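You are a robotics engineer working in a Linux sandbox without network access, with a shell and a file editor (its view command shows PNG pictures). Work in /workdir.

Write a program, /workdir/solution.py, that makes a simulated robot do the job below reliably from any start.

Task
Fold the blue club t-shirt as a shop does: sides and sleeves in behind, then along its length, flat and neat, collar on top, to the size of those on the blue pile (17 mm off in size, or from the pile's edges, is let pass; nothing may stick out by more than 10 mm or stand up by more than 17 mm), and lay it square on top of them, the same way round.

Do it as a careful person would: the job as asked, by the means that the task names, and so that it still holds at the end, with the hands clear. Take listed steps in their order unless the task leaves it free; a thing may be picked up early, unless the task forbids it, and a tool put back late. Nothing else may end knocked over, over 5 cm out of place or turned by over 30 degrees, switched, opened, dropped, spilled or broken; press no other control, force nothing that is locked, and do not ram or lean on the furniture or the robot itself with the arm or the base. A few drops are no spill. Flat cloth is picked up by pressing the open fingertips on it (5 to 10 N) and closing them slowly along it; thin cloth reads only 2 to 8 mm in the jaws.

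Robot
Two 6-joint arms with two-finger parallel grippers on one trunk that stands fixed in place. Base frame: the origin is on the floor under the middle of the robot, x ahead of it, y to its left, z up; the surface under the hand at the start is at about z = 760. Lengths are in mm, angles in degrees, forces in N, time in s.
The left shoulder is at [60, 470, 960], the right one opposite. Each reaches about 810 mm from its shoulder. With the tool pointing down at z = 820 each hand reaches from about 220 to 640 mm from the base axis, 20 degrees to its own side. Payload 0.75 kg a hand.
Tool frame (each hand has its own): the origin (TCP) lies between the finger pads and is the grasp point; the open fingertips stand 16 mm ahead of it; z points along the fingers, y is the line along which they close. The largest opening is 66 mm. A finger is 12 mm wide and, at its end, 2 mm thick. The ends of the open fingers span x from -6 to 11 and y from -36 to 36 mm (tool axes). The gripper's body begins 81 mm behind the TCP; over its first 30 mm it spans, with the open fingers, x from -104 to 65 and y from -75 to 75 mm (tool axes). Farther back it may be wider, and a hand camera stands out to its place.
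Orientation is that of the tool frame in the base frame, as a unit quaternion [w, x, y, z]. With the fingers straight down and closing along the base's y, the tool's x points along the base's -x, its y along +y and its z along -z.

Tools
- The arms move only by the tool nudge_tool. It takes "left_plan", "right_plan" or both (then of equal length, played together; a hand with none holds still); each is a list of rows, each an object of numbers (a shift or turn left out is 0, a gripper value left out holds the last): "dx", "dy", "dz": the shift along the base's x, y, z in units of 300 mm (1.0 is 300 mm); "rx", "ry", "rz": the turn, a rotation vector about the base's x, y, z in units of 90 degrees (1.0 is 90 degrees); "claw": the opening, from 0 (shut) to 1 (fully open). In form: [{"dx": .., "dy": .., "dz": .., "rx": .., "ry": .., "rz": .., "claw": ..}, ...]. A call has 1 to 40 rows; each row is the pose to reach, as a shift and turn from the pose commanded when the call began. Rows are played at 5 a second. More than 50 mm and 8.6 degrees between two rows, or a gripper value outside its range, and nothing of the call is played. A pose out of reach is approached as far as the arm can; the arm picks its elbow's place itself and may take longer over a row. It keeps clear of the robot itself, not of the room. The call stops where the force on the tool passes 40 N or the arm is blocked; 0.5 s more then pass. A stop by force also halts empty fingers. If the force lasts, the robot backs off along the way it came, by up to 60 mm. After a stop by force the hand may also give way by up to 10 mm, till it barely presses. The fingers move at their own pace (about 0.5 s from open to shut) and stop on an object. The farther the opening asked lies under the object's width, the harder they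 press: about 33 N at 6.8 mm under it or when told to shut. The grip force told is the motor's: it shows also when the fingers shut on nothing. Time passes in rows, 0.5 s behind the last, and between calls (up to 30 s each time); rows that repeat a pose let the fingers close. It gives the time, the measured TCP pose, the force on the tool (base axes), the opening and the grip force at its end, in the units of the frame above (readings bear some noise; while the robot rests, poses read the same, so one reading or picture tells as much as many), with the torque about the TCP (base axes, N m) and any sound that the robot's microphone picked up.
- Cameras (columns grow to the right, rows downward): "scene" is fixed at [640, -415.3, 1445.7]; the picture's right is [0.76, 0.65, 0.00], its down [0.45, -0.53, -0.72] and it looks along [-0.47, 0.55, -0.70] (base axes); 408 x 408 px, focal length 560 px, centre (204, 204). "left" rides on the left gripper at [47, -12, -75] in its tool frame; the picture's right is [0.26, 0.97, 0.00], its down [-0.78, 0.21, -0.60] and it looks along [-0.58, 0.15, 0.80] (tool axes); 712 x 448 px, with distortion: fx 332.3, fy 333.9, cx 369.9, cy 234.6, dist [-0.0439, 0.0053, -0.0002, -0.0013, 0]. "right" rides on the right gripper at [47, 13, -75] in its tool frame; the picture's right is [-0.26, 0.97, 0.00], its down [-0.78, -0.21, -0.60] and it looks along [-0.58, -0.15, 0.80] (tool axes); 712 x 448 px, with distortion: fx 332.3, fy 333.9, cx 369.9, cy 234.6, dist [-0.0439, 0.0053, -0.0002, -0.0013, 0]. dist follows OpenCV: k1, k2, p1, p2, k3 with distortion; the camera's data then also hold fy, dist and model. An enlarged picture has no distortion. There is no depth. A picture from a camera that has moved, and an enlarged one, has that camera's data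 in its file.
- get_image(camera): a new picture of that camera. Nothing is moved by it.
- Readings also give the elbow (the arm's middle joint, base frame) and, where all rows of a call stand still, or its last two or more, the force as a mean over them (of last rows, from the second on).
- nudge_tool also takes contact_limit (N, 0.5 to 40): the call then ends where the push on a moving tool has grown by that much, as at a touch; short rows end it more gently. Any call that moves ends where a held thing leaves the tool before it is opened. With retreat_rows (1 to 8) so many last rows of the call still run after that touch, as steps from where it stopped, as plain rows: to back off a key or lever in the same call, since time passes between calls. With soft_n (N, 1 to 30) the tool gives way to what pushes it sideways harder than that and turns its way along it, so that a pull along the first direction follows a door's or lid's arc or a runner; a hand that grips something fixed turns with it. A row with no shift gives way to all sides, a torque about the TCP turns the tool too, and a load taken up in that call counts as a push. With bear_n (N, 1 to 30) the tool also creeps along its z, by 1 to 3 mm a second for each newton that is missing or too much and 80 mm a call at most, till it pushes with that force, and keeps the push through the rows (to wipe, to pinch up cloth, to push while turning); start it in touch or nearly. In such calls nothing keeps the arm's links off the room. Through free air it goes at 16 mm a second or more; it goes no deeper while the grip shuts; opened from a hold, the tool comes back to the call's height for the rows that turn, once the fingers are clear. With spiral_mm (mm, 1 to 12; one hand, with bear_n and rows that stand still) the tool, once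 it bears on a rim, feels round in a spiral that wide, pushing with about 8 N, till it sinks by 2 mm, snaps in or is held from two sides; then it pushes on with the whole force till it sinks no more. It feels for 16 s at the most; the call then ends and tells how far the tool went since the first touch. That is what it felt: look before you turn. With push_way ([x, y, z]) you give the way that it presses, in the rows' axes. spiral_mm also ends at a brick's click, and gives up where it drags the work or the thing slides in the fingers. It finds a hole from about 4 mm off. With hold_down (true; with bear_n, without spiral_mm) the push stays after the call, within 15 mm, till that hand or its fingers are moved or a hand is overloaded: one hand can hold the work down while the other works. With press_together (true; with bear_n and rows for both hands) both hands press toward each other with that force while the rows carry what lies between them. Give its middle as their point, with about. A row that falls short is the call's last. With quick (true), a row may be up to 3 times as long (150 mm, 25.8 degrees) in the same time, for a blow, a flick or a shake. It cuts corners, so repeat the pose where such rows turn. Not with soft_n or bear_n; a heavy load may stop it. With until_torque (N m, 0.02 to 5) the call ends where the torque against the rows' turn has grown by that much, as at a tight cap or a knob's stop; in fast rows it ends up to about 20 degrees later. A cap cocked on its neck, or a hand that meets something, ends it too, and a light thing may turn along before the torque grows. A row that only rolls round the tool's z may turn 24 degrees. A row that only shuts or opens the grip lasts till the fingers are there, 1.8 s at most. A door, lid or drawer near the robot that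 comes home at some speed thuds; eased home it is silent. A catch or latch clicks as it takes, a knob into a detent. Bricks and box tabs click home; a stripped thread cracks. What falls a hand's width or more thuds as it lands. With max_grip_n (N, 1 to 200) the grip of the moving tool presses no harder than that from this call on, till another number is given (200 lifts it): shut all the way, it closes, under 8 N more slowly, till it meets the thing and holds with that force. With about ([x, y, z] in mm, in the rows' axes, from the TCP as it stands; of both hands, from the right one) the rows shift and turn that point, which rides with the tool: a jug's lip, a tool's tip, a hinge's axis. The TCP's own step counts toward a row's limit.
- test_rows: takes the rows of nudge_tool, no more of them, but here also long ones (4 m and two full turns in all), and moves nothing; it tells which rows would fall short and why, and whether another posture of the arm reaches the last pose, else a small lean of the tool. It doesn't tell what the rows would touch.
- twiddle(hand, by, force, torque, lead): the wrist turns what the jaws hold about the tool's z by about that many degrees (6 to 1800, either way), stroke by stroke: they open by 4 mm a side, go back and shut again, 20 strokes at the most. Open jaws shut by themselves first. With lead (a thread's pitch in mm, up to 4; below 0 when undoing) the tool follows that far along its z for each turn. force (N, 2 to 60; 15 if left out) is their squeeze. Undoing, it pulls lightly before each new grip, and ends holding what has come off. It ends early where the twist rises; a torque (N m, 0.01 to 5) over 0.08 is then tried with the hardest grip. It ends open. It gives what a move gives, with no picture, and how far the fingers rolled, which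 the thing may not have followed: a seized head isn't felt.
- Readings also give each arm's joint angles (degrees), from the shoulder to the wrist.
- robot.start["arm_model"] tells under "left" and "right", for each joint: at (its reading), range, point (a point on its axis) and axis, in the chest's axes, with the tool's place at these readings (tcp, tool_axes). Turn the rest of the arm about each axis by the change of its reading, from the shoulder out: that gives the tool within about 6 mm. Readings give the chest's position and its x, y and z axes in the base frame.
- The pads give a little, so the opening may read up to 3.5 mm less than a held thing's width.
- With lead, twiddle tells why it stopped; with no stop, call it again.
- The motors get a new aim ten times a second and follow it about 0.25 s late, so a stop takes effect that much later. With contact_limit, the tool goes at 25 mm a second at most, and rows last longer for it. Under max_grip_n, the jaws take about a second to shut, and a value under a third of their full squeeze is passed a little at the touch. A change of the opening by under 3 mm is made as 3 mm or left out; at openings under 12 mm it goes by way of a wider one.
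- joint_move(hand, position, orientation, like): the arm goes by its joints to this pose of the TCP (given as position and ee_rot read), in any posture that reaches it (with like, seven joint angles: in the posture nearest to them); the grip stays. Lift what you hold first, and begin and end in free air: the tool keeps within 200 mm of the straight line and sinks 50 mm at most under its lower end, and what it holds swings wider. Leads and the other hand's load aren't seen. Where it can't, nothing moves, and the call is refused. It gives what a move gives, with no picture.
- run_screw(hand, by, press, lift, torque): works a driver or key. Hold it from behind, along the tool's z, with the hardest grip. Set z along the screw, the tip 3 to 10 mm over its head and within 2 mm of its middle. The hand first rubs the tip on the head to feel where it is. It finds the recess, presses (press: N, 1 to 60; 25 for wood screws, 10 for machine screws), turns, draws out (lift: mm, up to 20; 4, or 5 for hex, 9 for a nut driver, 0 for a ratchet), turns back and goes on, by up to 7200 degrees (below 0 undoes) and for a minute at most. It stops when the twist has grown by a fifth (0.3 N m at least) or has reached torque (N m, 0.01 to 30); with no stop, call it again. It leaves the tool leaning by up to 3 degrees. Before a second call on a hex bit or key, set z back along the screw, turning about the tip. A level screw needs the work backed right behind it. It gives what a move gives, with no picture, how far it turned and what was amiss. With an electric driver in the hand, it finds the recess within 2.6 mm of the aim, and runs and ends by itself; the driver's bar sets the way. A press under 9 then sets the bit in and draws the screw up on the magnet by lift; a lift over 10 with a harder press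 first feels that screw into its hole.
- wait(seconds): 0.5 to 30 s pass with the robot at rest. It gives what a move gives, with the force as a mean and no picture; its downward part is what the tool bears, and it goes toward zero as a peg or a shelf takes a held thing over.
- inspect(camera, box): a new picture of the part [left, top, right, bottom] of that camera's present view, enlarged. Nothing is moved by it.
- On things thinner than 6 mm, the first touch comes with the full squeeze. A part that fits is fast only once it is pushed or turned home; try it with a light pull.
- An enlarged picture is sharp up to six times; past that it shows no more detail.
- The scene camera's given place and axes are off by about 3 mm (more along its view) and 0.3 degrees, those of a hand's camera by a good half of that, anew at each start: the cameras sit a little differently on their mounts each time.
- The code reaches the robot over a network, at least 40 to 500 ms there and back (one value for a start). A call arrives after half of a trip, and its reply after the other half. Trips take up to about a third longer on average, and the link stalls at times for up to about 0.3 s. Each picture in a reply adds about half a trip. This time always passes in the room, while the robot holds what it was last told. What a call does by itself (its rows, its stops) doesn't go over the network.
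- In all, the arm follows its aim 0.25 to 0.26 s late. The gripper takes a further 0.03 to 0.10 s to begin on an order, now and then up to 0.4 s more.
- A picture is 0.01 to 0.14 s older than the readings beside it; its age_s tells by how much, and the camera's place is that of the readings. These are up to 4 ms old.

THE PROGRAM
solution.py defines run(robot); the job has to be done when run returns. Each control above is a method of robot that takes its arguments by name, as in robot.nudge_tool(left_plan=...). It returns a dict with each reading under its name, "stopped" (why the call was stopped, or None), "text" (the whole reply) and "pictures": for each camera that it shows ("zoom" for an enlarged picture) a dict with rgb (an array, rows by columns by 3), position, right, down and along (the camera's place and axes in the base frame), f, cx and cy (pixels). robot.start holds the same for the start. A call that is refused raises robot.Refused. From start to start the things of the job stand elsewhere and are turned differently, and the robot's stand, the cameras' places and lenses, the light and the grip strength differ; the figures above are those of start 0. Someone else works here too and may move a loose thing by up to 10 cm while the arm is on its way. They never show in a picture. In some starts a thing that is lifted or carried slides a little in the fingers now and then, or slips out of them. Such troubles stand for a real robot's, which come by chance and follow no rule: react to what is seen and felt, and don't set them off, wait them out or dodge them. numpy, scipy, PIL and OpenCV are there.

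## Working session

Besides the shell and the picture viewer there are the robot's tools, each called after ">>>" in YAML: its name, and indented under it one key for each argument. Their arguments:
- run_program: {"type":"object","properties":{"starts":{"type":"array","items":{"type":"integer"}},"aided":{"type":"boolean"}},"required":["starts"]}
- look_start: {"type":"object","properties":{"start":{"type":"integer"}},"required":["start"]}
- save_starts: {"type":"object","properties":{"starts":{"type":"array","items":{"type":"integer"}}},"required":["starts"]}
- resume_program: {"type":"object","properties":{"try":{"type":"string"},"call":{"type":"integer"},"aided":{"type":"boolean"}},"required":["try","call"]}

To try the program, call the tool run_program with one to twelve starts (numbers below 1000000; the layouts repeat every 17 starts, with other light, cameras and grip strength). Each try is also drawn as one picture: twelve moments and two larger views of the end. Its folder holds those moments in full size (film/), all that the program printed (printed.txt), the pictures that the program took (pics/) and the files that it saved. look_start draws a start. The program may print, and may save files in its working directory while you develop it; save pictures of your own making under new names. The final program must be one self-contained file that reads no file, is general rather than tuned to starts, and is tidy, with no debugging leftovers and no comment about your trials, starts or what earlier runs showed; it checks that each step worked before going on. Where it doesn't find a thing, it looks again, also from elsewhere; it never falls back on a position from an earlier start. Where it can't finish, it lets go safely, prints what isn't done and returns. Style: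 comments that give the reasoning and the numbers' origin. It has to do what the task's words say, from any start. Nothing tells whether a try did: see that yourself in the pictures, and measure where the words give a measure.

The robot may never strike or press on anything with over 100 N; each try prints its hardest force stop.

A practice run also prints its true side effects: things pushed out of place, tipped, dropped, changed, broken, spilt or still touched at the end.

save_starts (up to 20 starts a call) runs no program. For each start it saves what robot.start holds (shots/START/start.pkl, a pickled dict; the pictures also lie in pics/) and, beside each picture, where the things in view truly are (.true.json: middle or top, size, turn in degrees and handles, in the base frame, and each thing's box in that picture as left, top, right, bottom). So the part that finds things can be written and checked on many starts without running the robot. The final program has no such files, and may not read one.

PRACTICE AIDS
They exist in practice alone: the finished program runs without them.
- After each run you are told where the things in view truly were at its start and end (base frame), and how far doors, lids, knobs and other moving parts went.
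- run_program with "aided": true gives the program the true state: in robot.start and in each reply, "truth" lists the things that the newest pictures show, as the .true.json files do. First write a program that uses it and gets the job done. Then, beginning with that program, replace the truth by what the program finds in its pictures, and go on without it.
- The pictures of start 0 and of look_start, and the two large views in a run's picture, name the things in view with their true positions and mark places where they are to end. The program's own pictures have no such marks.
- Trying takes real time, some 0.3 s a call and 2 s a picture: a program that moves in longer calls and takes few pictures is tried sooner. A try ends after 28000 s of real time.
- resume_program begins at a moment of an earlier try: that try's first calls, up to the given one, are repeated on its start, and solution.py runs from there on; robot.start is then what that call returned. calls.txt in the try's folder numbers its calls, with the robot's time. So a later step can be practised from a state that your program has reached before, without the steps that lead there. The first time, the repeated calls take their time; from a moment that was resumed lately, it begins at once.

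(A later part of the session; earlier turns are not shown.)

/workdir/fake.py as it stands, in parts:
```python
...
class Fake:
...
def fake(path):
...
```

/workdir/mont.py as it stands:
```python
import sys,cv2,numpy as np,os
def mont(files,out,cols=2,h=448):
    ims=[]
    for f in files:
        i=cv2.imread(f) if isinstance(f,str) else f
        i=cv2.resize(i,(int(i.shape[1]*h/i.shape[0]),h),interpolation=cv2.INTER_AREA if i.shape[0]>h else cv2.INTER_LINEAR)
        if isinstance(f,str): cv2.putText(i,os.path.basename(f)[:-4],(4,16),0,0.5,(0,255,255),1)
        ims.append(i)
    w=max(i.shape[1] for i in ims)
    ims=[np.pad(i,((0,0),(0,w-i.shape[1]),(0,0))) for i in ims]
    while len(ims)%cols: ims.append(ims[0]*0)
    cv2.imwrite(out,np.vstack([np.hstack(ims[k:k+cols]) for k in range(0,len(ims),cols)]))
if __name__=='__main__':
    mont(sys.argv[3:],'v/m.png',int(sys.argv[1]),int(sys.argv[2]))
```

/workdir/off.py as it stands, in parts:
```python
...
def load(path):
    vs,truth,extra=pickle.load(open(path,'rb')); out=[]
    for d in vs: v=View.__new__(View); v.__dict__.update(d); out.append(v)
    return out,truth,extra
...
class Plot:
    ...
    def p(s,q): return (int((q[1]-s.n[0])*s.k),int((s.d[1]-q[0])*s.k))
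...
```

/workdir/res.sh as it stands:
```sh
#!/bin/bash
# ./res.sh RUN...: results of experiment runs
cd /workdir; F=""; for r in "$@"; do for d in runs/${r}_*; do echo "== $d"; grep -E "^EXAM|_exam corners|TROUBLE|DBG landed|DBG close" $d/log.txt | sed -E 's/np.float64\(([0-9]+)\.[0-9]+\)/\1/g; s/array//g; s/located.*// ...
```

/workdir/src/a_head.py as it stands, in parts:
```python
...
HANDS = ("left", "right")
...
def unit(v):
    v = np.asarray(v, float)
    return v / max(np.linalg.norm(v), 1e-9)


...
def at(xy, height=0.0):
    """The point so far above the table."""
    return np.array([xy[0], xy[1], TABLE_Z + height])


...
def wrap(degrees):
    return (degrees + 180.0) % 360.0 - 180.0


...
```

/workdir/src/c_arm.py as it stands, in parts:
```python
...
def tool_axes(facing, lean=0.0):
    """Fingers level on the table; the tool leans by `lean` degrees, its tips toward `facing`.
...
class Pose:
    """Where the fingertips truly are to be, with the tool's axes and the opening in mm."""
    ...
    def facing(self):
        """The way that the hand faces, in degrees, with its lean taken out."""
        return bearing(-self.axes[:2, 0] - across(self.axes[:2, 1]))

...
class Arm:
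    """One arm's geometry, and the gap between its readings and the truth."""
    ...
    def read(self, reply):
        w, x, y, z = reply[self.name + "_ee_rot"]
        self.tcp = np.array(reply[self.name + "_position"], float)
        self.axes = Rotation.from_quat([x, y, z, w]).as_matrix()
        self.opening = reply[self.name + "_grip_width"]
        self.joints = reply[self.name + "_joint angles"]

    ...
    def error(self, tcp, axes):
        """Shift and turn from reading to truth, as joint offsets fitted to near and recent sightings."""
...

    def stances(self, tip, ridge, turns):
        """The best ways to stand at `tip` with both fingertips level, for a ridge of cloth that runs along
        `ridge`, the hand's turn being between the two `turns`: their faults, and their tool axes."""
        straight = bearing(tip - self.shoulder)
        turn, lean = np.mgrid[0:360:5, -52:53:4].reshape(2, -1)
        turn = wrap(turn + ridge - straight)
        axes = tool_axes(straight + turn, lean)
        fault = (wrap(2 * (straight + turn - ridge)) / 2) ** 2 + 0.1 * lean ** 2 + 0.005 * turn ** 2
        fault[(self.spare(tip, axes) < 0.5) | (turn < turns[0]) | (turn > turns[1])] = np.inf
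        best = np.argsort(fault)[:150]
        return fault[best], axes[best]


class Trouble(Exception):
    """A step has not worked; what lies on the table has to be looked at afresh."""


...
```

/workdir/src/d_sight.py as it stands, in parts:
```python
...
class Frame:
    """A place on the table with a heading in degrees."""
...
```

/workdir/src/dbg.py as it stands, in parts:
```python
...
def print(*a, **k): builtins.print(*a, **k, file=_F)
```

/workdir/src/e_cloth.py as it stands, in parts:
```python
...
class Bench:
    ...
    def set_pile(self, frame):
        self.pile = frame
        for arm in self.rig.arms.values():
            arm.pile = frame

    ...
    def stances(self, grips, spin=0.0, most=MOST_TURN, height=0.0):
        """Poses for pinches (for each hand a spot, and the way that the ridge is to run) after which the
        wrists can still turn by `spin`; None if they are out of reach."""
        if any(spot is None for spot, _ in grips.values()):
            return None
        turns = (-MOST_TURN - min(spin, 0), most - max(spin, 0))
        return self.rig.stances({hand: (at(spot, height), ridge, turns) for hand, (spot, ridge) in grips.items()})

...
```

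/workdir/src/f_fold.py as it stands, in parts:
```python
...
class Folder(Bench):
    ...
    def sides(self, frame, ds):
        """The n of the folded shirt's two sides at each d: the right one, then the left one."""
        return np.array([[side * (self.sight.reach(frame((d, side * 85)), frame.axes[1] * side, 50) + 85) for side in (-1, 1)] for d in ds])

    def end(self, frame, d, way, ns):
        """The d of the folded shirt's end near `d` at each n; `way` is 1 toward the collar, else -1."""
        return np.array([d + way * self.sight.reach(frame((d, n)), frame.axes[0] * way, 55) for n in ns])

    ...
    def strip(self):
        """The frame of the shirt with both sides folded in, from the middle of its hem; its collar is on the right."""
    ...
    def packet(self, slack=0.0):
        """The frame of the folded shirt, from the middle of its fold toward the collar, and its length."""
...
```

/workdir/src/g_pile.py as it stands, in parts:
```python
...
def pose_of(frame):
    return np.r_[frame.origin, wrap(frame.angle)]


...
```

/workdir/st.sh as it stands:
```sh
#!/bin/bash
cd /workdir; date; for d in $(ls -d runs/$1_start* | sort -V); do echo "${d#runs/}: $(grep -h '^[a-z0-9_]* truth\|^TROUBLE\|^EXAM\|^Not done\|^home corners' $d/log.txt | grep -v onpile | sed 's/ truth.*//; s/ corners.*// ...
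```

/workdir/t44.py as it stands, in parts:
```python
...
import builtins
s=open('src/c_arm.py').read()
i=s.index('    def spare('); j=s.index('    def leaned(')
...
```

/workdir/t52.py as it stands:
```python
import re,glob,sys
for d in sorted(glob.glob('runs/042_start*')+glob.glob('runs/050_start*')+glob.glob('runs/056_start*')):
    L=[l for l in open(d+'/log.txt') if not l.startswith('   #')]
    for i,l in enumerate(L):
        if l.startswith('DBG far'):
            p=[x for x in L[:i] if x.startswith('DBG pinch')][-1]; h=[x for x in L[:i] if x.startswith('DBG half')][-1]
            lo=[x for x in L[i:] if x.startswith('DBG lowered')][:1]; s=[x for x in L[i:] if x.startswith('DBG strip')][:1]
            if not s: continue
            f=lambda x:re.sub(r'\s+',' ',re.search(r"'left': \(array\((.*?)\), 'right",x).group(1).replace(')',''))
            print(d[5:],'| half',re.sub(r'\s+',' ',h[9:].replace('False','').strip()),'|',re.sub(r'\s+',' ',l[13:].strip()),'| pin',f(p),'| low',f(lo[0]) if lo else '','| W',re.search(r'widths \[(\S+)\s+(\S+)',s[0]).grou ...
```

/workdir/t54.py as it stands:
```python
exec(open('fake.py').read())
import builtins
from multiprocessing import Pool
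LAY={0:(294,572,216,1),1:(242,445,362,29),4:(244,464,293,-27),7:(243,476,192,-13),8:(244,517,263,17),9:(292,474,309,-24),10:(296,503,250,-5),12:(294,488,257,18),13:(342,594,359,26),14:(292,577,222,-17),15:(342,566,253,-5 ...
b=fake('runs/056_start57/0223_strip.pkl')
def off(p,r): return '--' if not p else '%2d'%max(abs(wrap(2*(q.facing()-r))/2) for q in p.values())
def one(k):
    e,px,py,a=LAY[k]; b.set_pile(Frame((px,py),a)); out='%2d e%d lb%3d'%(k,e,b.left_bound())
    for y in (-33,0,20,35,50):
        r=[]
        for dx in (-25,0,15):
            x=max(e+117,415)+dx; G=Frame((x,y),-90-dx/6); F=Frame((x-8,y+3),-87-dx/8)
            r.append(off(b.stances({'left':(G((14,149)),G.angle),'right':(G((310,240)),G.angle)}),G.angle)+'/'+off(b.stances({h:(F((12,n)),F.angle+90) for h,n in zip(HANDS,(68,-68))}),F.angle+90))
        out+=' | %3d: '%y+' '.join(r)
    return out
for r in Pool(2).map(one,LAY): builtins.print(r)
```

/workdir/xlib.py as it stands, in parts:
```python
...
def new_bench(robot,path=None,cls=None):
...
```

```bash
cd /workdir && ./st.sh 056 | cut -c1-700; python3 t52.py 2>&1 | tail -30
```

```text
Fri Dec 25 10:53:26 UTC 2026
056_start51: 66_line 103_line 138_open 183_turn 233_turn 282_turn 330_turn 380_turn 434_turn 484_turn 516_strip 549_packet 592_ready ('the cloth is out of 615_trouble 629_ready ('the cloth is out of Not done: the shirt does not lie folded on the pile as asked (the cloth is out of home 

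056_start52: 68_line 100_line 138_open 184_line 224_open 278_turn 360_turn 414_turn 462_turn 514_turn 549_strip 587_packet 664_ready 723_exam 760_exam 796_exam ("the shirt's edges are off the pile's by [ 32.  16. -14.   4.] mm") 814_trouble 841_exam 875_exam 910_exam ("the shirt's edges are off the pile's by [ 28.   4. -10.  20.] mm") Not done: the shirt does not lie folded on the pile as asked (the shirt's edges are off th home 

056_start53: 67_line 103_line 142_open 181_open 229_turn 274_turn 330_turn 368_strip 410_packet 490_ready 553_exam home 

056_start55: 69_line 101_line 138_open 188_turn 230_line 267_open 320_turn 365_line 405_open 449_turn 498_turn 533_strip 570_packet 618_ready 681_exam home 

056_start57: 63_line 97_line 138_open 191_turn 223_strip 263_packet 314_ready 378_exam 413_exam 447_exam ("the shirt's edges are off the pile's by [14. 20. -8. 12.] mm") 464_trouble 489_exam 520_exam 551_exam ("the shirt's edges are off the pile's by [14. 18. -8. 14.] mm") 567_trouble ('the cloth has slipped from the right hand') 607_trouble 658_off 703_line 733_line 767_open ('the shirt has not come to lie flat') Not done: the shirt does not lie folded on the pile as asked (the shirt has not come to li home 

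056_start58: 63_line 95_line 134_open 175_line 207_open 248_open 294_turn 349_turn 395_turn 437_turn 468_strip ('the sides are not folded in straight') 489_trouble 522_packet 559_ready 617_exam 650_exam 685_exam ("the shirt's edges are off the pile's by [ -4.   6. -18.   4.] mm") 701_trouble 725_exam ("the shirt's edges are off the pile's by [ -4.   6. -18.   4.] mm") Not done: the shirt does not lie folded on the pile as asked (the shirt's edges are off th home 

056_start60: 61_line 94_line 127_open 176_turn 209_strip 246_packet 296_ready 354_exam 390_exam home 

056_start62: 65_line 98_line 133_open 167_open 208_turn 254_turn 303_turn 351_turn 402_turn 439_strip ('the sides are not folded in straight') 459_trouble ('the sides are not folded in straight') 478_trouble 516_line 546_open 587_line 619_line 649_open ('the shirt has not come to lie flat') Not done: the shirt does not lie folded on the pile as asked (the shirt has not come to li home 

056_start63: 63_line 97_line 134_open 186_turn 220_strip 260_packet 336_ready 400_exam 441_exam ("the shirt's edges are off the pile's by [-10.   2.  -2.  10.] mm") 461_trouble 491_exam ("the shirt's edges are off the pile's by [-10.   0.  -2.   8.] mm") 511_trouble 573_off 622_line 650_line 684_open ('the shirt has not come to lie flat') Not done: the shirt does not lie folded on the pile as asked (the shirt has not come to li home 

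056_start64: 59_line 92_line 126_open 162_open 202_line 229_open 271_line 299_line 332_open 382_line 421_open 455_open 493_turn 538_turn 565_strip ('the sides are not folded in straight') 586_trouble ('the sides are not folded in straight') 608_trouble ('the shirt has not come to lie flat') Not done: the shirt does not lie folded on the pile as asked (the shirt has not come to li home 

056_start66: 68_line 105_line 151_open 205_turn 257_turn 313_turn 355_strip ('the sides are not folded in straight') 383_trouble ('the sides are not folded in straight') 411_trouble 454_line 495_open 537_line 573_line 616_open ('the shirt has not come to lie flat') Not done: the shirt does not lie folded on the pile as asked (the shirt has not come to li home 

056_start67: 64_line 98_line 136_open 175_line 208_open ('the cloth is out of 271_trouble 306_line 337_line 377_open 427_turn 476_turn 555_turn 632_turn ('the shirt has not come to lie flat') Not done: the shirt does not lie folded on the pile as asked (the shirt has not come to li home 

042_start1 | half 2.9 [371.2 4.1] 276 [82. 94.4] 4 | [ 6.7 322. ] [137.3 225.3] fold [ 98. 101.6] | pin [-1.9, -2.3, 4.2], 3.0, -84, 20 | low [-0.9, 3. , -1.2], 3.0, -84, 4 | W ('168.', '174.5')
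042_start10 | half 2.9 [402.3 5. ] 270 [88.1 84.5] 5 | [ 26.3 299.8] [149.5 234.4] fold [ 91.9 111.5] | pin [ 2.1, -2.1, 6.7], 2.4, -85, 44 | low [ 0.9, 5.1, -3. ], 2.4, -85, 12 | W ('179.5', '187.')
042_start11 | half 2.9 [386. 1.5] 270 [91.7 87.4] 8 | [ 13. 308.3] [145.6 231.5] fold [ 88.3 108.6] | pin [-0.2, -3.2, 6.3], 2.5, -85, 32 | low [1. , 0.5, 0.5], 2.5, -85, 4 | W ('168.', '175.')
042_start13 | half 2.3 [425.9 -2.5] 274 [74.9 87.6] 7 | [ 15.1 303.2] [143.3 239.5] fold [105.1 108.4] | pin [-0.1, -3.5, 6.4], 3.6, -81, 44 | low [-1.9, 0.7, 4. ], 3.6, -81, 24 | W ('158.', '164.5')
042_start14 | half 3.0 [367.6 0.6] 276 [67.5 85. ] 4 | [ 10.3 320.2] [139. 242.1] fold [112.5 111. ] | pin [ 1.1, -2.9, 4.9], 2.7, -84, 20 | low [ 1. , 2.4, -1.5], 2.7, -84, 12 | W ('165.', '168.')
042_start4 | half 3.6 [389.6 -0.3] 271 [97.1 92.4] 2 | [ 5.9 303.2] [144.9 231.6] fold [ 82.9 103.6] | pin [-0.5, -1.9, 5.7], 2.6, -84, 36 | low [-3.7, 0.6, 1.3], 2.5, -85, 4 | W ('166.', '178.')
042_start6 | half 3.5 [386.3 1. ] 269 [95.8 79.8] 4 | [ 25.3 315. ] [151.7 229.3] fold [ 84.2 116.2] | pin [ 1.2, -3.8, 8.4], 2.4, -86, 40 | low [0.7, 3.2, 2.4], 2.4, -87, 8 | W ('161.5', '181.')
042_start8 | half 3.7 [374.8 -0.3] 274 [84.5 96.7] 5 | [ 0.5 323.5] [137.9 224.5] fold [95.5 99.3] | pin [-0.6, 0.2, 5.6], 3.9, -86, 24 | low [-1.9, 1.8, -3.7], 3.9, -86, 4 | W ('166.', '177.')
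050_start34 | half 3.2 [399.1 -23.7] 273 [83.1 92.8] 5 | [ 11.1 302.4] [146. 230.6] fold [ 96.9 103.2] | pin [ 1.2, -2.6, 8. ], 2.9, -82, 40 | low [ 0.9, 3.5, -0.4], 2.9, -82, 16 | W ('146.5', '160.5')
050_start36 | half 3.6 [423.1 -31.5] 268 [93.5 85.9] 5 | [ 22. 287.5] [149.1 241.4] fold [ 86.5 110.1] | pin [ 2.4, -2.8, 9.1], 2.7, -67, 52 | low [0.9, 2.5, 0.4], 2.7, -67, 20 | W ('155.5', '164.5')
050_start37 | half 3.9 [415.2 -35.6] 269 [96.4 85.5] 3 | [ 10.3 315.2] [150.1 231.1] fold [ 83.6 110.5] | pin [ 1.9, -2.1, 9.2], 2.9, -71, 52 | low [3.1, 3.8, 2.6], 2.7, -71, 16 | W ('136.', '141.5')
050_start39 | half 4.3 [384.4 -23.2] 277 [68.6 92.3] 5 | [ 12.1 286. ] [134.6 234.3] fold [111.4 103.7] | pin [0. , 0.2, 4.5], 3.4, -78, 28 | low [-2.8, 1.5, -3.8], 3.4, -78, 20 | W ('158.', '175.5')
050_start41 | half 2.8 [388.8 -33.1] 274 [75.4 87.3] 4 | [ 11.1 300.3] [136.2 235.7] fold [104.6 108.7] | pin [-1. , -5.2, 5.3], 3.6, -46, 32 | low [-0.3, 3.4, -2.9], 3.5, -47, 20 | W ('149.5', '160.5')
050_start41 | half 3.6 [422.9 -29.7] 265 [92.1 70.4] 9 | [ 9.2 295.4] [144.2 236.4] fold [ 87.9 125.6] | pin [ 0.1, -1.2, 6.8], 2.3, -50, 44 | low [-3. , 1.3, 2.2], 2.3, -50, 20 | W ('154.', '160.')
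050_start44 | half 2.8 [407.5 -29.7] 270 [80.9 81.6] 3 | [ 13.3 299.3] [145.2 231. ] fold [ 99.1 114.4] | pin [ 1.4, -3.6, 8.9], 3.0, -80, 48 | low [1.9, 1.9, 1.6], 3.0, -81, 20 | W ('136.', '149.5')
050_start46 | half 2.7 [397.6 -34.3] 273 [79.3 83.6] 6 | [ 13.8 295.2] [137.3 235.4] fold [100.7 112.4] | pin [-1.3, -2.6, 5.6], 2.3, -82, 40 | low [-0.3, 4.5, -3.8], 2.3, -82, 24 | W ('163.5', '172.')
050_start48 | half 4.0 [420.4 -40.7] 266 [99.6 79.2] 6 | [ 14.4 304.4] [134.4 247.8] fold [ 80.4 116.8] | pin [-3.1, -6.5, 7.2], 3.1, -64, 48 | low [ 1.3, 3.1, -0.2], 2.8, -64, 20 | W ('119.', '140.')
050_start49 | half 3.7 [426.5 3.9] 271 [73.4 72.4] 6 | [ 11.2 282. ] [147. 227.3] fold [106.6 123.6] | pin [ 2.7, -1.3, 6. ], 4.2, -79, 44 | low [-0.8, 2.2, -2.9], 4.2, -80, 20 | W ('130.', '149.5')
050_start50 | half 3.1 [417.2 -32.9] 269 [91.6 86.1] 9 | [ 20. 297.9] [146.3 230.9] fold [ 88.4 109.9] | pin [ 0. , -4.2, 8.3], 3.7, -66, 48 | low [ 0.9, 3.2, -0. ], 4.0, -67, 20 | W ('130.5', '144.')
056_start51 | half 3.3 [399.2 -16.4] 270 [84.7 77.5] 7 | [ 21.5 302.2] [144.8 228.2] fold [ 89. 118.5] | pin [ 1.7, -0.1, 7.5], 3.7, -85, 44 | low [-1.9, 3.9, -2.2], 3.7, -85, 16 | W ('140.5', '157.5')
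056_start52 | half 3.9 [424.4 -35.6] 270 [101.4 101.3] 7 | [ 26.8 287.4] [139. 219.] fold [80. 94.7] | pin [-0.5, -2.1, 7.8], 2.3, -50, 44 | low [-6.9, -0.3, 3.5], 2.3, -51, 20 | W ('142.', '153.5')
056_start53 | half 2.5 [401.2 -32.7] 272 [88. 90.1] 7 | [ 22.6 310.5] [143.9 220.3] fold [ 89. 105.9] | pin [-0. , -4.6, 6.2], 2.7, -78, 44 | low [-2.7, 1.1, -0.5], 2.7, -79, 20 | W ('173.', '179.5')
056_start55 | half 4.2 [420.2 -28.2] 269 [93.6 93. ] 5 | [ 17.7 305.1] [150.3 236.4] fold [ 86.4 103. ] | pin [ 1.1, -1.5, 7. ], 2.0, -66, 52 | low [2.5, 2.7, 0.6], 2.0, -67, 20 | W ('152.5', '161.5')
056_start57 | half 3.2 [416.2 -34.4] 272 [93.6 98.6] 4 | [ 19.1 294.9] [147.8 212.3] fold [86.4 97.4] | pin [ 2.3, -1.6, 6.4], 2.6, -73, 48 | low [ 3.5, 4. , -1.7], 2.6, -73, 20 | W ('164.5', '166.')
056_start58 | half 3.3 [417.3 -35.5] 268 [97.4 84.1] 8 | [ 22. 303.8] [144.7 236.3] fold [ 82.6 111.9] | pin [ 1.3, -4. , 8.9], 3.6, -47, 44 | low [0.3, 3. , 0.9], 3.6, -48, 20 | W ('134.5', '149.5')
056_start60 | half 3.6 [380.8 -36.9] 275 [69.4 86.2] 5 | [ 19.7 314.2] [141.5 234.8] fold [ 89. 109.8] | pin [-0.6, -1.6, 5.1], 2.3, -80, 36 | low [-2.5, 2.3, 2.8], 2.3, -80, 16 | W ('143.', '157.')
056_start62 | half 3.1 [419.6 -36.6] 266 [95.3 75.4] 9 | [ 28.5 279. ] [146.9 237.9] fold [ 84.7 120.6] | pin [ 0.3, -2. , 8.1], 3.2, -54, 48 | low [-2.2, 0.4, 4.4], 3.2, -55, 20 | W ('120.', '142.5')
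056_start63 | half 2.6 [406.7 -35.6] 272 [88.8 87.3] 5 | [ 21.6 283. ] [143.7 230.1] fold [ 89. 108.7] | pin [ 2.2, -2.1, 9.1], 2.1, -78, 52 | low [ 7. , 6.1, -1.5], 2.1, -79, 20 | W ('162.', '172.5')
056_start64 | half 3.0 [468.6 55.1] 264 [94.5 68.9] 9 | [ 25.7 286.7] [151.3 233.7] fold [ 85.5 124. ] | pin [ 0.7, -1.9, 10.9], 3.1, -71, 52 | low [0.6, 2.2, 1.7], 2.9, -71, 12 | W ('128.5', '144.5')
056_start66 | half 2.5 [439.8 1.1] 269 [79.9 77.8] 3 | [ 21.7 289.8] [152.6 224.4] fold [ 89. 118.2] | pin [ 0.5, -2.2, 6.6], 3.9, -66, 48 | low [-2.3, 0.7, 2.4], 3.8, -66, 16 | W ('119.5', '132.')
```

```bash
cd /workdir && ls old; ls old/042 2>/dev/null; grep -A26 "def fold_far" old/042/f_fold.py; grep -A36 "def turn_over" old/042/f_fold.py
```

```text
025
030
031
032
038
040
043
046
046b
048
050
056
a_head.py
b_view.py
c_arm.py
d_sight.py
dbg.py
e_cloth.py
exp042.py
exp_036.py
exp_037.py
exp_038.py
exp_whole.py
f_fold.py
g_pile.py
grep: old/042/f_fold.py: No such file or directory
```

```bash
cd /workdir && time python3 t54.py
```

```text
 0 e294 lb 60 | -33: 10/60 24/45 --/50 |   0: 14/-- 30/15 25/ 5 |  20: 10/10 35/ 5 50/ 4 |  35: 10/ 0 25/ 0 65/ 0 |  50: 10/ 0 14/ 0 35/ 0
 1 e242 lb 60 | -33: 10/60 20/45 --/50 |   0: 10/-- 10/15 20/ 5 |  20: 10/10  5/ 5 15/ 4 |  35: 10/ 0  5/ 0 10/ 0 |  50: 10/ 0 10/ 0  9/ 0
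 4 e244 lb 60 | -33: 10/60 20/45 --/50 |   0: 10/-- 10/15 20/ 5 |  20: 10/10 10/ 5 15/ 4 |  35: 10/ 0  5/ 0 15/ 0 |  50: 10/ 0 10/ 0 15/ 0
 7 e243 lb 31 | -33: 40/64 45/45 --/50 |   0: 14/-- 65/15 65/ 5 |  20: 10/10 35/ 5 75/ 4 |  35: 10/ 0 25/ 0 85/ 0 |  50: 10/ 0 14/ 0 35/ 0
 8 e244 lb 60 | -33: 10/60 20/45 --/50 |   0: 10/-- 10/15 20/ 5 |  20: 10/10 10/ 5 15/ 4 |  35: 10/ 0  5/ 0 15/ 0 |  50: 10/ 0 10/ 0  9/ 0
 9 e292 lb 60 | -33: 10/60 20/45 --/50 |   0: 10/-- 10/15 20/ 5 |  20: 10/10  5/ 5 15/ 4 |  35: 10/ 0  5/ 0 10/ 0 |  50: 10/ 0 10/ 0  9/ 0
10 e296 lb 60 | -33: 10/60 20/45 --/50 |   0: 10/-- 14/15 25/ 5 |  20: 10/10 10/ 5 20/ 4 |  35: 10/ 0 25/ 0 30/ 0 |  50: 10/ 0 14/ 0 35/ 0
12 e294 lb 60 | -33: 10/60 20/45 --/50 |   0: 10/-- 10/15 20/ 5 |  20: 10/10 10/ 5 15/ 4 |  35: 10/ 0  5/ 0 15/ 0 |  50: 10/ 0 10/ 0  9/ 0
13 e342 lb 60 | -33: 25/35 --/39 --/45 |   0: 30/ 5 30/25 --/39 |  20: 30/ 0 25/ 4 40/15 |  35: 30/ 4 25/ 4 30/ 4 |  50: 30/ 0 25/ 0 25/ 0
14 e292 lb 57 | -33: 10/60 20/45 --/50 |   0: 10/-- 20/15 25/ 5 |  20: 10/10 35/ 5 40/ 4 |  35: 10/ 0 25/ 0 50/ 0 |  50: 10/ 0 14/ 0 35/ 0
15 e342 lb 60 | -33: 25/35 --/39 --/45 |   0: 30/ 5 30/25 --/39 |  20: 30/ 0 30/ 4 40/15 |  35: 30/ 4 35/ 4 40/ 4 |  50: 30/ 0 50/ 0 50/ 0
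16 e291 lb 60 | -33: 10/60 24/45 --/50 |   0: 14/-- 30/15 35/ 5 |  20: 10/10 35/ 5 45/ 4 |  35: 10/ 0 25/ 0 55/ 0 |  50: 10/ 0 14/ 0 35/ 0
real	0m10.990s
user	0m18.495s
sys	0m1.343s
```

```bash
cd /workdir && ls old/040 old/043; grep -A26 "def fold_far" old/043/f_fold.py; grep -A36 "def turn_over" old/043/f_fold.py
```

```text
old/040:
a_head.py
b_view.py
c_arm.py
d_sight.py
dbg.py
e_cloth.py
exp.py
f_fold.py
g_pile.py
xlib.py

old/043:
a_head.py
b_view.py
c_arm.py
d_sight.py
dbg.py
e_cloth.py
f_fold.py
g_pile.py
    def fold_far(self):
        """Roll the far side over, low, by the hem's corner and the sleeve's tip, till the strip is as wide as the pile."""
        frames = []

        def choose():
            lie = self.half_folded()
            if lie is None:
                raise Trouble("the near fold has come undone")
            frame = lie.frame
            frames.append(frame)
            tip = self.sight.corner(frame(SLEEVE_TIP), unit((0.2, 1)) @ frame.axes, 32)
            return self.stances({"left": (self.hem_spot(frame, 1, 32), frame.angle),
                                 "right": (None if tip is None else tip + (-5, -self.cuff) @ frame.axes, frame.angle)})

        self.take(choose, both(32.0))
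        frame = frames[-1]
        hold = Hold(self, frame)
        d, fold = hold.d + (-1, 4), np.array(self.totals) - self.near_fold(frame)[0] + (14, 19)
        print('DBG far', 'hold', hold.d, hold.n, 'fold', fold)
        flap = hold.n - fold
        hold.lower(*((frame, d, fold + flap * share, height) for share, height in
                     ((0.9, (20, 30)), (0.45, (36, 65)), (0, (42, 78)), (-0.55, (32, 58)), (-1, (10, 19)))))
        self.let_go(both(32.0), -frame.axes[1])
        self.survey(8.0)

    def sides(self, frame, ds):
        """The n of the folded shirt's two sides at each d: the right one, then the left one."""
    def turn_over(self):
        """Hang the shirt by the hem's corner and the shoulder of its far side and lay it toward the robot.

        If it comes to lie on its face, that side is folded over at once, and True is returned.
        """
        lies = []

        def choose():
            lie, poses = self.far_side() or (None, None)
            lies.append(lie)
            return poses

        openings = {"left": 34.0, "right": self.gather}
        self.take(choose, openings)
        lying, fold = lies[-1].frame, lies[-1].front
        laid = Frame((max(self.edge + 117, 390.0), 5.0) if fold else (max(self.edge + 140, 400.0), min(self.left_bound(), 40.0)), -90)
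        hold = Hold(self, lying)
        d = HEM_PINCH[0] + np.array([0, min(SHOULDER[0] - HEM_PINCH[0] + 3, np.ptp(hold.d) + 40)])
        print('DBG side hold', hold.d, hold.n, d)
        middle = Frame((lying((0, SHIRT_SIDE)) + laid((0, 215))) / 2, -90 + wrap(lying.angle + 90) / 2)
        drop = np.array([0, 24])
        hold.move((lying, hold.d, hold.n - drop, 60), (middle, d, 0, 250 + drop), (laid, d, (215, 270), 405 + drop), stay=3)
        lay = (laid, d, (215, 270), 385 + drop), (laid, d, 185, 288 + drop), (laid, d, -70, 65 + drop)
        if fold:
            hold.move(*lay, (laid, d, (-122, -140), (40, 55)), step=25)
            hold.lower(*((laid, d, n, height) for n, height in (((-92, -88), (42, 62)), ((-68, -35), (32, 50)), ((-54, 0), (20, 34)), ((-50, -4), (10, 13)))))
            dbg_hang(self, 'over', at(laid((200, 0)), 30), 240)
        else:
            hold.move(*lay, (laid, d, -135 - drop, 20), step=25)
        self.let_go(openings)
        self.survey()
        return fold

    def near_fold(self, frame):
        """How far from the shirt's middle the near fold lies, at the hem and at the sleeve's tip, and how crooked it is."""
        ds = np.arange(20.0, 380, 10)
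        widths = np.array([self.sight.reach(frame((d, -HALF_WIDTH)), -frame.axes[1], 45) + HALF_WIDTH for d in ds])
```

```bash
cd /workdir && cat > t55.py <<'EOF'
exec(open('fake.py').read())
import builtins
from multiprocessing import Pool
b=fake('runs/056_start57/0223_strip.pkl')
def off(p,r): return '  --  ' if not p else '%2d/%2d '%tuple(abs(wrap(2*(q.facing()-r))/2) for q in p.values())
b.set_pile(Frame((380,157),2))
def one(k):
    y,a=k; out='y%3d a%4d: '%k
    for x in (370,380,390,400,410,420,440,460):
        F=Frame((x,y),a)
        out+=off(b.stances({h:(F((13,n))+7*unit(b.rig.arms[h].shoulder[:2]-F((13,n))),F.angle+90) for h,n in zip(HANDS,(-72,72))},wrap(182-F.angle)+35,90),F.angle+90)+' '
    return out
builtins.print('x            370     380     390     400     410     420     440     460')
for r in Pool(2).map(one,[(y,a) for y in (-25,-10,5,20,35) for a in (-95,-90,-84)]): builtins.print(r)
EOF
python3 t55.py; grep -h "DBG packet\|DBG hem " runs/056_*/log.txt | cut -c1-110 | uniq
```

```text
x            370     380     390     400     410     420     440     460
y-25 a -95:  4/ 0   0/ 0   0/ 0   0/ 0   0/ 0   0/ 0   0/ 0   0/ 5  
y-25 a -90:  0/ 0   0/ 0   0/ 0   0/ 0   0/ 0   0/ 0   0/ 0   0/ 4  
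y-25 a -84:  5/ 0   0/ 0   0/ 0   0/ 0   5/ 0   5/ 0   0/ 5   4/ 0  
y-10 a -95:  5/ 0   0/ 0   0/ 0   0/ 0   0/ 0   0/ 0   4/ 0   5/20  
y-10 a -90: 35/ 0   0/ 4   0/ 0   0/ 0   0/ 0   0/ 0   0/ 5  15/ 5  
y-10 a -84: 35/ 5   4/ 0   4/ 0   5/ 0   0/ 0   0/ 0   5/ 5   5/ 0  
y  5 a -95: 35/ 0   0/45   5/ 0   0/ 5   0/ 0   5/ 0  10/20  10/40  
y  5 a -90:   --    0/55   0/ 0   0/ 0   0/ 5   0/ 0   5/20  19/20  
y  5 a -84:   --    0/60  15/30   0/ 0   5/ 0   5/ 5  10/ 5  10/30  
y 20 a -95:  5/45   0/50   5/20   5/10   0/ 5  10/ 0   9/40  20/45  
y 20 a -90:  0/55   0/60   0/60   0/15   0/ 0   5/ 0  10/40  10/50  
y 20 a -84:  5/65   0/65  15/60   4/24   5/ 0   5/ 5   0/35   0/45  
y 35 a -95:  5/50   0/55   0/59   5/35   5/ 5  10/ 5  15/45  25/60  
y 35 a -90:  0/60   0/60   0/65   0/25   0/ 0  10/ 5  10/50  15/60  
y 35 a -84:  0/65   0/70  15/65   5/25   0/ 0   5/ 5   5/50   5/54  
DBG hem hold [6.7 6.4] [-55.7  58. ] laid [379.3 212.2] 273.9729141259344 top 416.7258064516129
DBG packet [ 395.1 -106.4] -84 width [183.5 186.5 185.  182.5 179.  180.5] fold [-106.  -107.5 -106.  -103.   
DBG packet [ 395.1 -106.8] -84 width [183.5 185.  183.5 183.5 179.5 180.5] fold [-106.  -107.5 -106.5 -103.5  
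DBG packet [ 395.2 -107.5] -84 width [184.5 186.5 183.  183.  182.  180.5] fold [-106.5 -107.  -105.5 -102.5  
DBG packet [ 395.3 -107.1] -85 width [184.  186.5 183.5 182.  180.5 180. ] fold [-106.5 -108.  -106.5 -104.   
DBG hem hold [10.6 16.1] [-59.6  58.7] laid [390.  215.4] 272.56771871577394 top 422.16129032258067
DBG packet [ 382.5 -117.8] -91 width [179.5 178.  181.  176.5 170.5 159. ] fold [-107.  -101.5 -103.5 -106.5  
DBG packet [ 382.4 -118.1] -91 width [179.5 178.  182.5 178.  170.5 159. ] fold [-106.5 -102.  -103.5 -107.   
DBG hem hold [ 4.  12.1] [-68.3  74.2] laid [396.6 207.8] 272.22098203430994 top 416.11290322580646
DBG packet [ 410.  -119.1] -92 width [193.  196.  193.  188.5 184.5 173.5] fold [-103.  -103.5 -110.5 -102.5 -
DBG packet [ 409.9 -118.6] -92 width [193.  196.  193.  187.  185.5 175. ] fold [-102.  -103.  -110.  -102.  -
DBG hem hold [3.9 1.8] [-57.8  66. ] laid [396.3 209.2] 271.7885396778379 top 415.03225806451616
DBG packet [ 411. -122.] -90 width [182.5 181.  184.5 181.  181.  170.5] fold [-104.   -92.5 -107.  -101.  -10
DBG packet [ 411.  -120.9] -90 width [184.  181.  184.5 181.5 181.  171. ] fold [-103.   -91.5 -108.   -99.5 -
DBG hem hold [12.2 15. ] [-64.5  71.3] laid [406.  217.4] 271.8720659511511 top 421.48387096774195
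DBG packet [ 414.5 -118.4] -86 width [185.  181.5 177.  173.5 174.  172. ] fold [-111.  -106.5 -104.  -102.   
DBG packet [ 414.6 -118.4] -86 width [186.  181.5 175.5 172.5 172.5 171. ] fold [-111.5 -107.5 -104.  -102.   
DBG hem hold [11.2 15.2] [-52.   58.4] laid [376.1 217.9] 273.92976552833204 top 422.38709677419354
DBG packet [ 394.3 -109.4] -87 width [182.5 176.5 174.  173.5 169.  147. ] fold [-106.5 -101.  -102.5 -104.  -
DBG packet [ 394.5 -108.1] -87 width [184.  178.  174.  172.  167.5 149.5] fold [ -99.  -100.  -102.5 -102.5 -
DBG hem hold [18.2  8.3] [-57.3  58.5] laid [367.5 209.3] 275.39448278592783 top 415.0483870967742
DBG packet [ 392.9 -112.1] -83 width [176.  178.  179.  185.  182.5 180. ] fold [-109.  -106.5 -104.5 -100.5  
DBG packet [ 393.2 -111.7] -83 width [175.5 178.  178.  184.  182.  180.5] fold [-108.  -106.  -104.  -100.5  
DBG hem hold [13.3 11.7] [-68.2  67.3] laid [389.5 209. ] 274.0475668589633 top 413.66129032258067
DBG packet [ 402.5 -118.1] -88 width [187.  184.5 184.5 184.  176.5 168.5] fold [-103. -102.  -99. -107. -106.
DBG packet [ 402.3 -118. ] -88 width [187.  185.5 184.  184.5 178.5 170.5] fold [-104.  -103.  -103.5 -106.5 -
```

```bash
cd /workdir && grep -v '^   #' runs/056_start51/log.txt | grep -A12 "0549_packet after" | cut -c1-200; cat > t56.py <<'EOF'
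exec(open('fake.py').read())
import builtins
f='runs/056_start51/0592_ready.pkl'
b=new_bench(Fake(f),f,Stacker)
def off(p,r): return '  --  ' if not p else str([(round(q.facing()),round(np.degrees(np.arccos(-q.axes[2,2])))) for q in p.values()])
frame,length=b.packet(10)
ns = b.sides(frame, (25, 35, 45)).mean(0) + (18, -18)
spots = [frame((np.median(b.end(frame, 0, -1, n * np.linspace(0.55, 1, 7))) + 13, n)) for n in ns]
spots = [spot + 7 * unit(b.rig.arms[hand].shoulder[:2] - spot) for hand, spot in zip(HANDS, spots)]
builtins.print(pose_of(b.pile),frame.origin,frame.angle,spots, [a.error(at(s),tool_axes(0)) for a,s in zip(b.rig.arms.values(),spots)])
spin=wrap(b.pile.angle + 180 - frame.angle) + 35
for name,sp,most in (('as is',spin,90),('free',0,138),('spin',spin,138),('most',0,90)):
    builtins.print(name,off(b.stances({h:(s,frame.angle+90) for h,s in zip(HANDS,spots)},sp,most),0))
for h,s in zip(HANDS,spots):
    f_,ax=b.rig.arms[h].stances(at(s),frame.angle+90,(-138-spin,90))
    builtins.print(h,np.isfinite(f_).sum(),sorted({(round(Pose(at(s),a).facing())) for a,q in zip(ax,f_) if np.isfinite(q)}),f_[np.isfinite(f_)].max())
P=b.pile; b.set_pile(None); builtins.print('no pile',off(b.stances({h:(s,frame.angle+90) for h,s in zip(HANDS,spots)},spin,90),0))
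EOF
python3 t56.py
```

```text
state 0549_packet after call 191
DBG packet [ 395.1 -106.4] -84 width [183.5 186.5 185.  182.5 179.  180.5] fold [-106.  -107.5 -106.  -103.   -98.5] collar [101.5 102.5 102.  105.  102.5 106.  106.  108.5 112.5 118.  118.  110.  106
DBG pile score 0.71
DBG pile [567.1 217.5   0.9] [(array([572., 216.]), 1.0, 0, 791.0), (array([582., 219.]), -2.0, 0, 770.0)]
DBG low True [711.4 223.8 806.3] 3.0 -2.2
DBG low True [717.4 222.4 782. ] 3.0 -2.8
DBG low True [615.6 221.6 768.8] 3.0 -0.5
DBG low False [534.2 216.3 762.6] 3.0 -0.1
DBG pushed 180.0 150.0 0.0 [417.1 215.3   0.9] done 1.0
DBG pile score 0.75
DBG pile [397.8 205.4   4.6] [(array([390., 199.]), 7.0, 0, 791.0), (array([416., 212.]), 0.0, 0, 770.0)]
0592_ready truth [[378.0, -175.0, 770.0], [440.0, -202.0, 768.0], [374.0, -144.0, 777.0], [408.0, -158.0, 765.0], [393.0, -212.0, 762.0]] top 805.0 open 0.26
state 0592_ready after call 212
DBG packet [ 395.3 -107.3] -84 width [184.  186.5 183.5 183.  181.5 179. ] fold [-107.  -107.  -105.5 -102.5  -98. ] collar [ 99.  100.  101.  103.5 101.5 104.  105.  107.5 111.5 116.  115.5 108.5 103.5]
[397.8 205.4   4.6] [385.   -3.7] -84.29089662161431 [array([308.9, -15.8]), array([457.8, -20.2])] [array([ 0.1,  0.4,  3. , -0. ,  0.1,  0. ]), array([-1.1, -3.7,  1.4,  0. ,  0.1, -0. ])]
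as is   --  
free   --  
spin   --  
most   --  
left 150 [-144, -139, -29, -24, -19, -14, -9, -4, 1, 6, 11, 16, 21, 26] 1332.5964954811247
right 150 [-24, -19, -14, -9, -4, 1, 6, 11, 16, 21, 26, 31, 36, 41, 46, 51] 2031.4244135246536
no pile   --  
```

```bash
cd /workdir && cat >> t56.py <<'EOF'
b.set_pile(P)
import time,inspect
src=open('src/c_arm.py').read()
s=src[src.index('    def stances(self, tip'):src.index('class Trouble')]
import textwrap
for N in (150,300,600):
  exec(textwrap.dedent(s).replace('[:150]','[:%d]'%N)); Arm.stances=stances
  for inset in (18,14,10):
   for APART in (14,8):
    ns = b.sides(frame, (25, 35, 45)).mean(0) + (inset, -inset)
    spots = [frame((np.median(b.end(frame, 0, -1, n * np.linspace(0.55, 1, 7))) + 13, n)) for n in ns]
    spots = [spot + 7 * unit(b.rig.arms[hand].shoulder[:2] - spot) for hand, spot in zip(HANDS, spots)]
    t=time.time(); builtins.print(N,inset,APART,off(b.stances({h:(s,frame.angle+90) for h,s in zip(HANDS,spots)},spin,90),0),round(time.time()-t,2))
EOF
python3 t56.py | tail -18
```

```text
150 18 14   --   0.03
150 18 8   --   0.04
150 14 14   --   0.04
150 14 8   --   0.04
150 10 14   --   0.04
150 10 8   --   0.04
300 18 14 [(6, 20), (126, 24)] 0.97
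300 18 8 [(6, 20), (126, 20)] 0.11
300 14 14 [(6, 16), (126, 28)] 0.11
300 14 8 [(-119, 16), (6, 8)] 0.11
300 10 14 [(-119, 12), (6, 8)] 0.1
300 10 8 [(-119, 8), (6, 8)] 0.1
600 18 14 [(6, 20), (126, 24)] 3.48
600 18 8 [(6, 20), (126, 20)] 0.33
600 14 14 [(6, 16), (126, 28)] 0.34
600 14 8 [(-119, 16), (6, 8)] 0.33
600 10 14 [(-119, 12), (6, 8)] 0.35
600 10 8 [(-119, 8), (6, 8)] 0.34
```

```bash
cd /workdir && cat > t57.py <<'EOF'
import re,glob
for d in sorted(glob.glob('runs/056_start*')+glob.glob('runs/050_start*')):
    L=[l for l in open(d+'/log.txt') if not l.startswith('   #')]
    for i,l in enumerate(L):
        if l.startswith('EXAM') and 'reach' in l:
            c=L[i+2]; p=L[i+1]
            if 'corners' not in c: continue
            g=lambda a,b,s:re.sub(r'\s+',' ',s[s.index(a)+len(a):s.index(b)]).strip()
            print(d[5:8],d[-2:],l[5:9],'reach',g('reach','tags',l),'tags',g('tags',' h ',l),'h',g(' h ','cork',l),'ask',g('askew','far',l),'| corners',g('corners','own',c).replace('.0',''),'neck',g('neck','top',c),'top',c.split('top')[-1].strip())
EOF
python3 t57.py | grep "^056"; python3 - <<'EOF'
import json,glob
f=sorted(glob.glob('/workdir/shots/*/pics/*.true.json')+glob.glob('/workdir/shots/*/*.true.json'))[0]
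for t in json.load(open(f)):
    if 'shirt' in t['name'] : print(t)
EOF
```

```text
056 52 0723 reach [148. 100. 100. 110.] tags [4. 0. 0. 2.] h 40.0 ask 13.1 | corners [[-92, 81], [-94, -79], [132, -46], [125, 94]] neck [123.4 38.7] top 39.0
056 52 0760 reach [146. 100. 100. 110.] tags [2. 0. 0. 6.] h 40.0 ask 13.4 | corners [[-93, 81], [-93, -79], [132, -46], [125, 94]] neck [123.4 38.7] top 39.0
056 52 0796 reach [146. 110. 100. 98.] tags [0. 0. 0. 2.] h 38.0 ask 15.2 | corners [[-92, 81], [-92, -80], [134, -46], [126, 94]] neck [123.9 39.4] top 39.0
056 52 0841 reach [148. 108. 100. 98.] tags [2. 0. 0. 2.] h 38.0 ask 15.1 | corners [[-92, 81], [-92, -80], [134, -46], [126, 94]] neck [123.9 39.4] top 39.0
056 52 0875 reach [142. 98. 104. 116.] tags [0. 0. 0. 2.] h 38.0 ask 11.4 | corners [[-92, 78], [-87, -88], [138, -45], [99, 111]] neck [123.3 35.7] top 38.0
056 52 0910 reach [142. 98. 104. 114.] tags [2. 0. 0. 2.] h 38.0 ask 11.8 | corners [[-92, 79], [-94, -83], [138, -45], [99, 111]] neck [122.3 35.8] top 39.0
056 53 0553 reach [110. 104. 112. 94.] tags [0. 2. 0. 2.] h 36.0 ask 1.5 | corners [[-111, 86], [-102, -95], [105, -77], [86, 100]] neck [104.5 7.5] top 36.0
056 55 0681 reach [116. 98. 106. 98.] tags [4. 2. 4. 0.] h 38.0 ask 1.5 | corners [[-105, -80], [82, -99], [105, 88], [-103, 82]] neck [101.7 10.6] top 38.0
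056 57 0378 reach [130. 116. 108. 106.] tags [4. 0. 0. 0.] h 40.0 ask 1.1 | corners [[-103, 74], [-87, -95], [119, -86], [84, 114]] neck [123.6 -7.5] top 38.0
056 57 0413 reach [128. 114. 108. 106.] tags [2. 0. 0. 0.] h 40.0 ask 0.3 | corners [[-88, -95], [118, -87], [76, 115], [-102, 75]] neck [122.7 -9.6] top 40.0
056 57 0447 reach [128. 114. 106. 106.] tags [2. 0. 0. 0.] h 40.0 ask 0.2 | corners [[-88, -95], [118, -87], [76, 115], [-101, 75]] neck [122.7 -9.6] top 40.0
056 57 0489 reach [128. 114. 106. 106.] tags [2. 0. 0. 0.] h 42.0 ask 0.3 | corners [[-88, -95], [118, -87], [76, 115], [-101, 75]] neck [122.7 -9.6] top 40.0
056 57 0520 reach [128. 114. 106. 106.] tags [2. 2. 0. 0.] h 40.0 ask 0.0 | corners [[-88, -95], [118, -88], [76, 114], [-101, 75]] neck [122.7 -10.6] top 40.0
056 57 0551 reach [128. 112. 106. 108.] tags [2. 0. 0. 0.] h 42.0 ask 1.1 | corners [[-88, -95], [118, -87], [68, 122], [-101, 74]] neck [123. -10.4] top 40.0
056 58 0617 reach [112. 88. 102. 112.] tags [2. 0. 0. 6.] h 40.0 ask 1.3 | corners [[-106, 87], [-111, -76], [59, -108], [96, 91]] neck [107.3 14.1] top 41.0
056 58 0650 reach [106. 100. 118. 98.] tags [ 0. 0. 14. 4.] h 40.0 ask 7.2 | corners [[-105, 87], [-113, -76], [54, -111], [97, 88]] neck [106.9 10.4] top 41.0
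056 58 0685 reach [110. 100. 96. 98.] tags [0. 0. 2. 4.] h 40.0 ask 8.5 | corners [[-102, 84], [-109, -79], [56, -112], [97, 88]] neck [109.1 11.1] top 41.0
056 58 0725 reach [110. 100. 96. 98.] tags [0. 0. 4. 4.] h 40.0 ask 8.4 | corners [[-102, 84], [-109, -79], [56, -112], [97, 88]] neck [109.1 11.1] top 41.0
056 60 0354 reach [112. 102. 112. 92.] tags [0. 0. 0. 0.] h 34.0 ask 4.2 | corners [[-115, 74], [-92, -88], [108, -76], [90, 107]] neck [103.9 19.3] top 34.0
056 60 0390 reach [112. 92. 112. 94.] tags [0. 0. 0. 2.] h 36.0 ask 2.8 | corners [[-114, 74], [-93, -89], [108, -77], [98, 92]] neck [105.1 16.4] top 34.0
056 63 0400 reach [104. 94. 116. 104.] tags [0. 0. 0. 2.] h 40.0 ask -5.5 | corners [[-101, 83], [-109, -90], [96, -84], [76, 96]] neck [95.9 -4.7] top 40.0
056 63 0441 reach [104. 96. 112. 104.] tags [0. 2. 0. 0.] h 40.0 ask -3.2 | corners [[-100, 83], [-106, -90], [97, -83], [77, 97]] neck [96. -3.7] top 40.0
056 63 0491 reach [104. 94. 112. 102.] tags [0. 0. 0. 0.] h 38.0 ask -3.1 | corners [[-100, 83], [-106, -90], [97, -83], [77, 97]] neck [96. -3.7] top 40.0Traceback (most recent call last):
  File "<stdin>", line 4, in <module>
TypeError: string indices must be integers, not 'str'
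```

```bash
cd /workdir && ./res.sh 056 >/dev/null 2>&1; ls runs/056_start53; tail -n 12 runs/056_start53/printed.txt | cut -c1-600
```

```text
0067_line.png
0067_line.views
0103_line.png
0103_line.views
0142_open.pkl
0142_open.png
0142_open.views
0181_open.pkl
0181_open.png
0181_open.views
0229_turn.pkl
0229_turn.png
0229_turn.views
0274_turn.pkl
0274_turn.png
0274_turn.views
0330_turn.pkl
0330_turn.png
0330_turn.views
0368_strip.pkl
0368_strip.png
0368_strip.views
0410_packet.pkl
0410_packet.png
0410_packet.views
0490_ready.pkl
0490_ready.png
0490_ready.views
0553_exam.png
0553_exam.views
0553_onpile.pkl
0553_onpile.png
0553_onpile.views
calls.txt
film
film.png
hemmid.views
log.txt
pics
pile144.views
pile158.views
pile174.views
pile216.views
pile230.views
printed.txt
solution.py
z_0320_over.png
z_0514_hang.png
z_0520_landed.png
```

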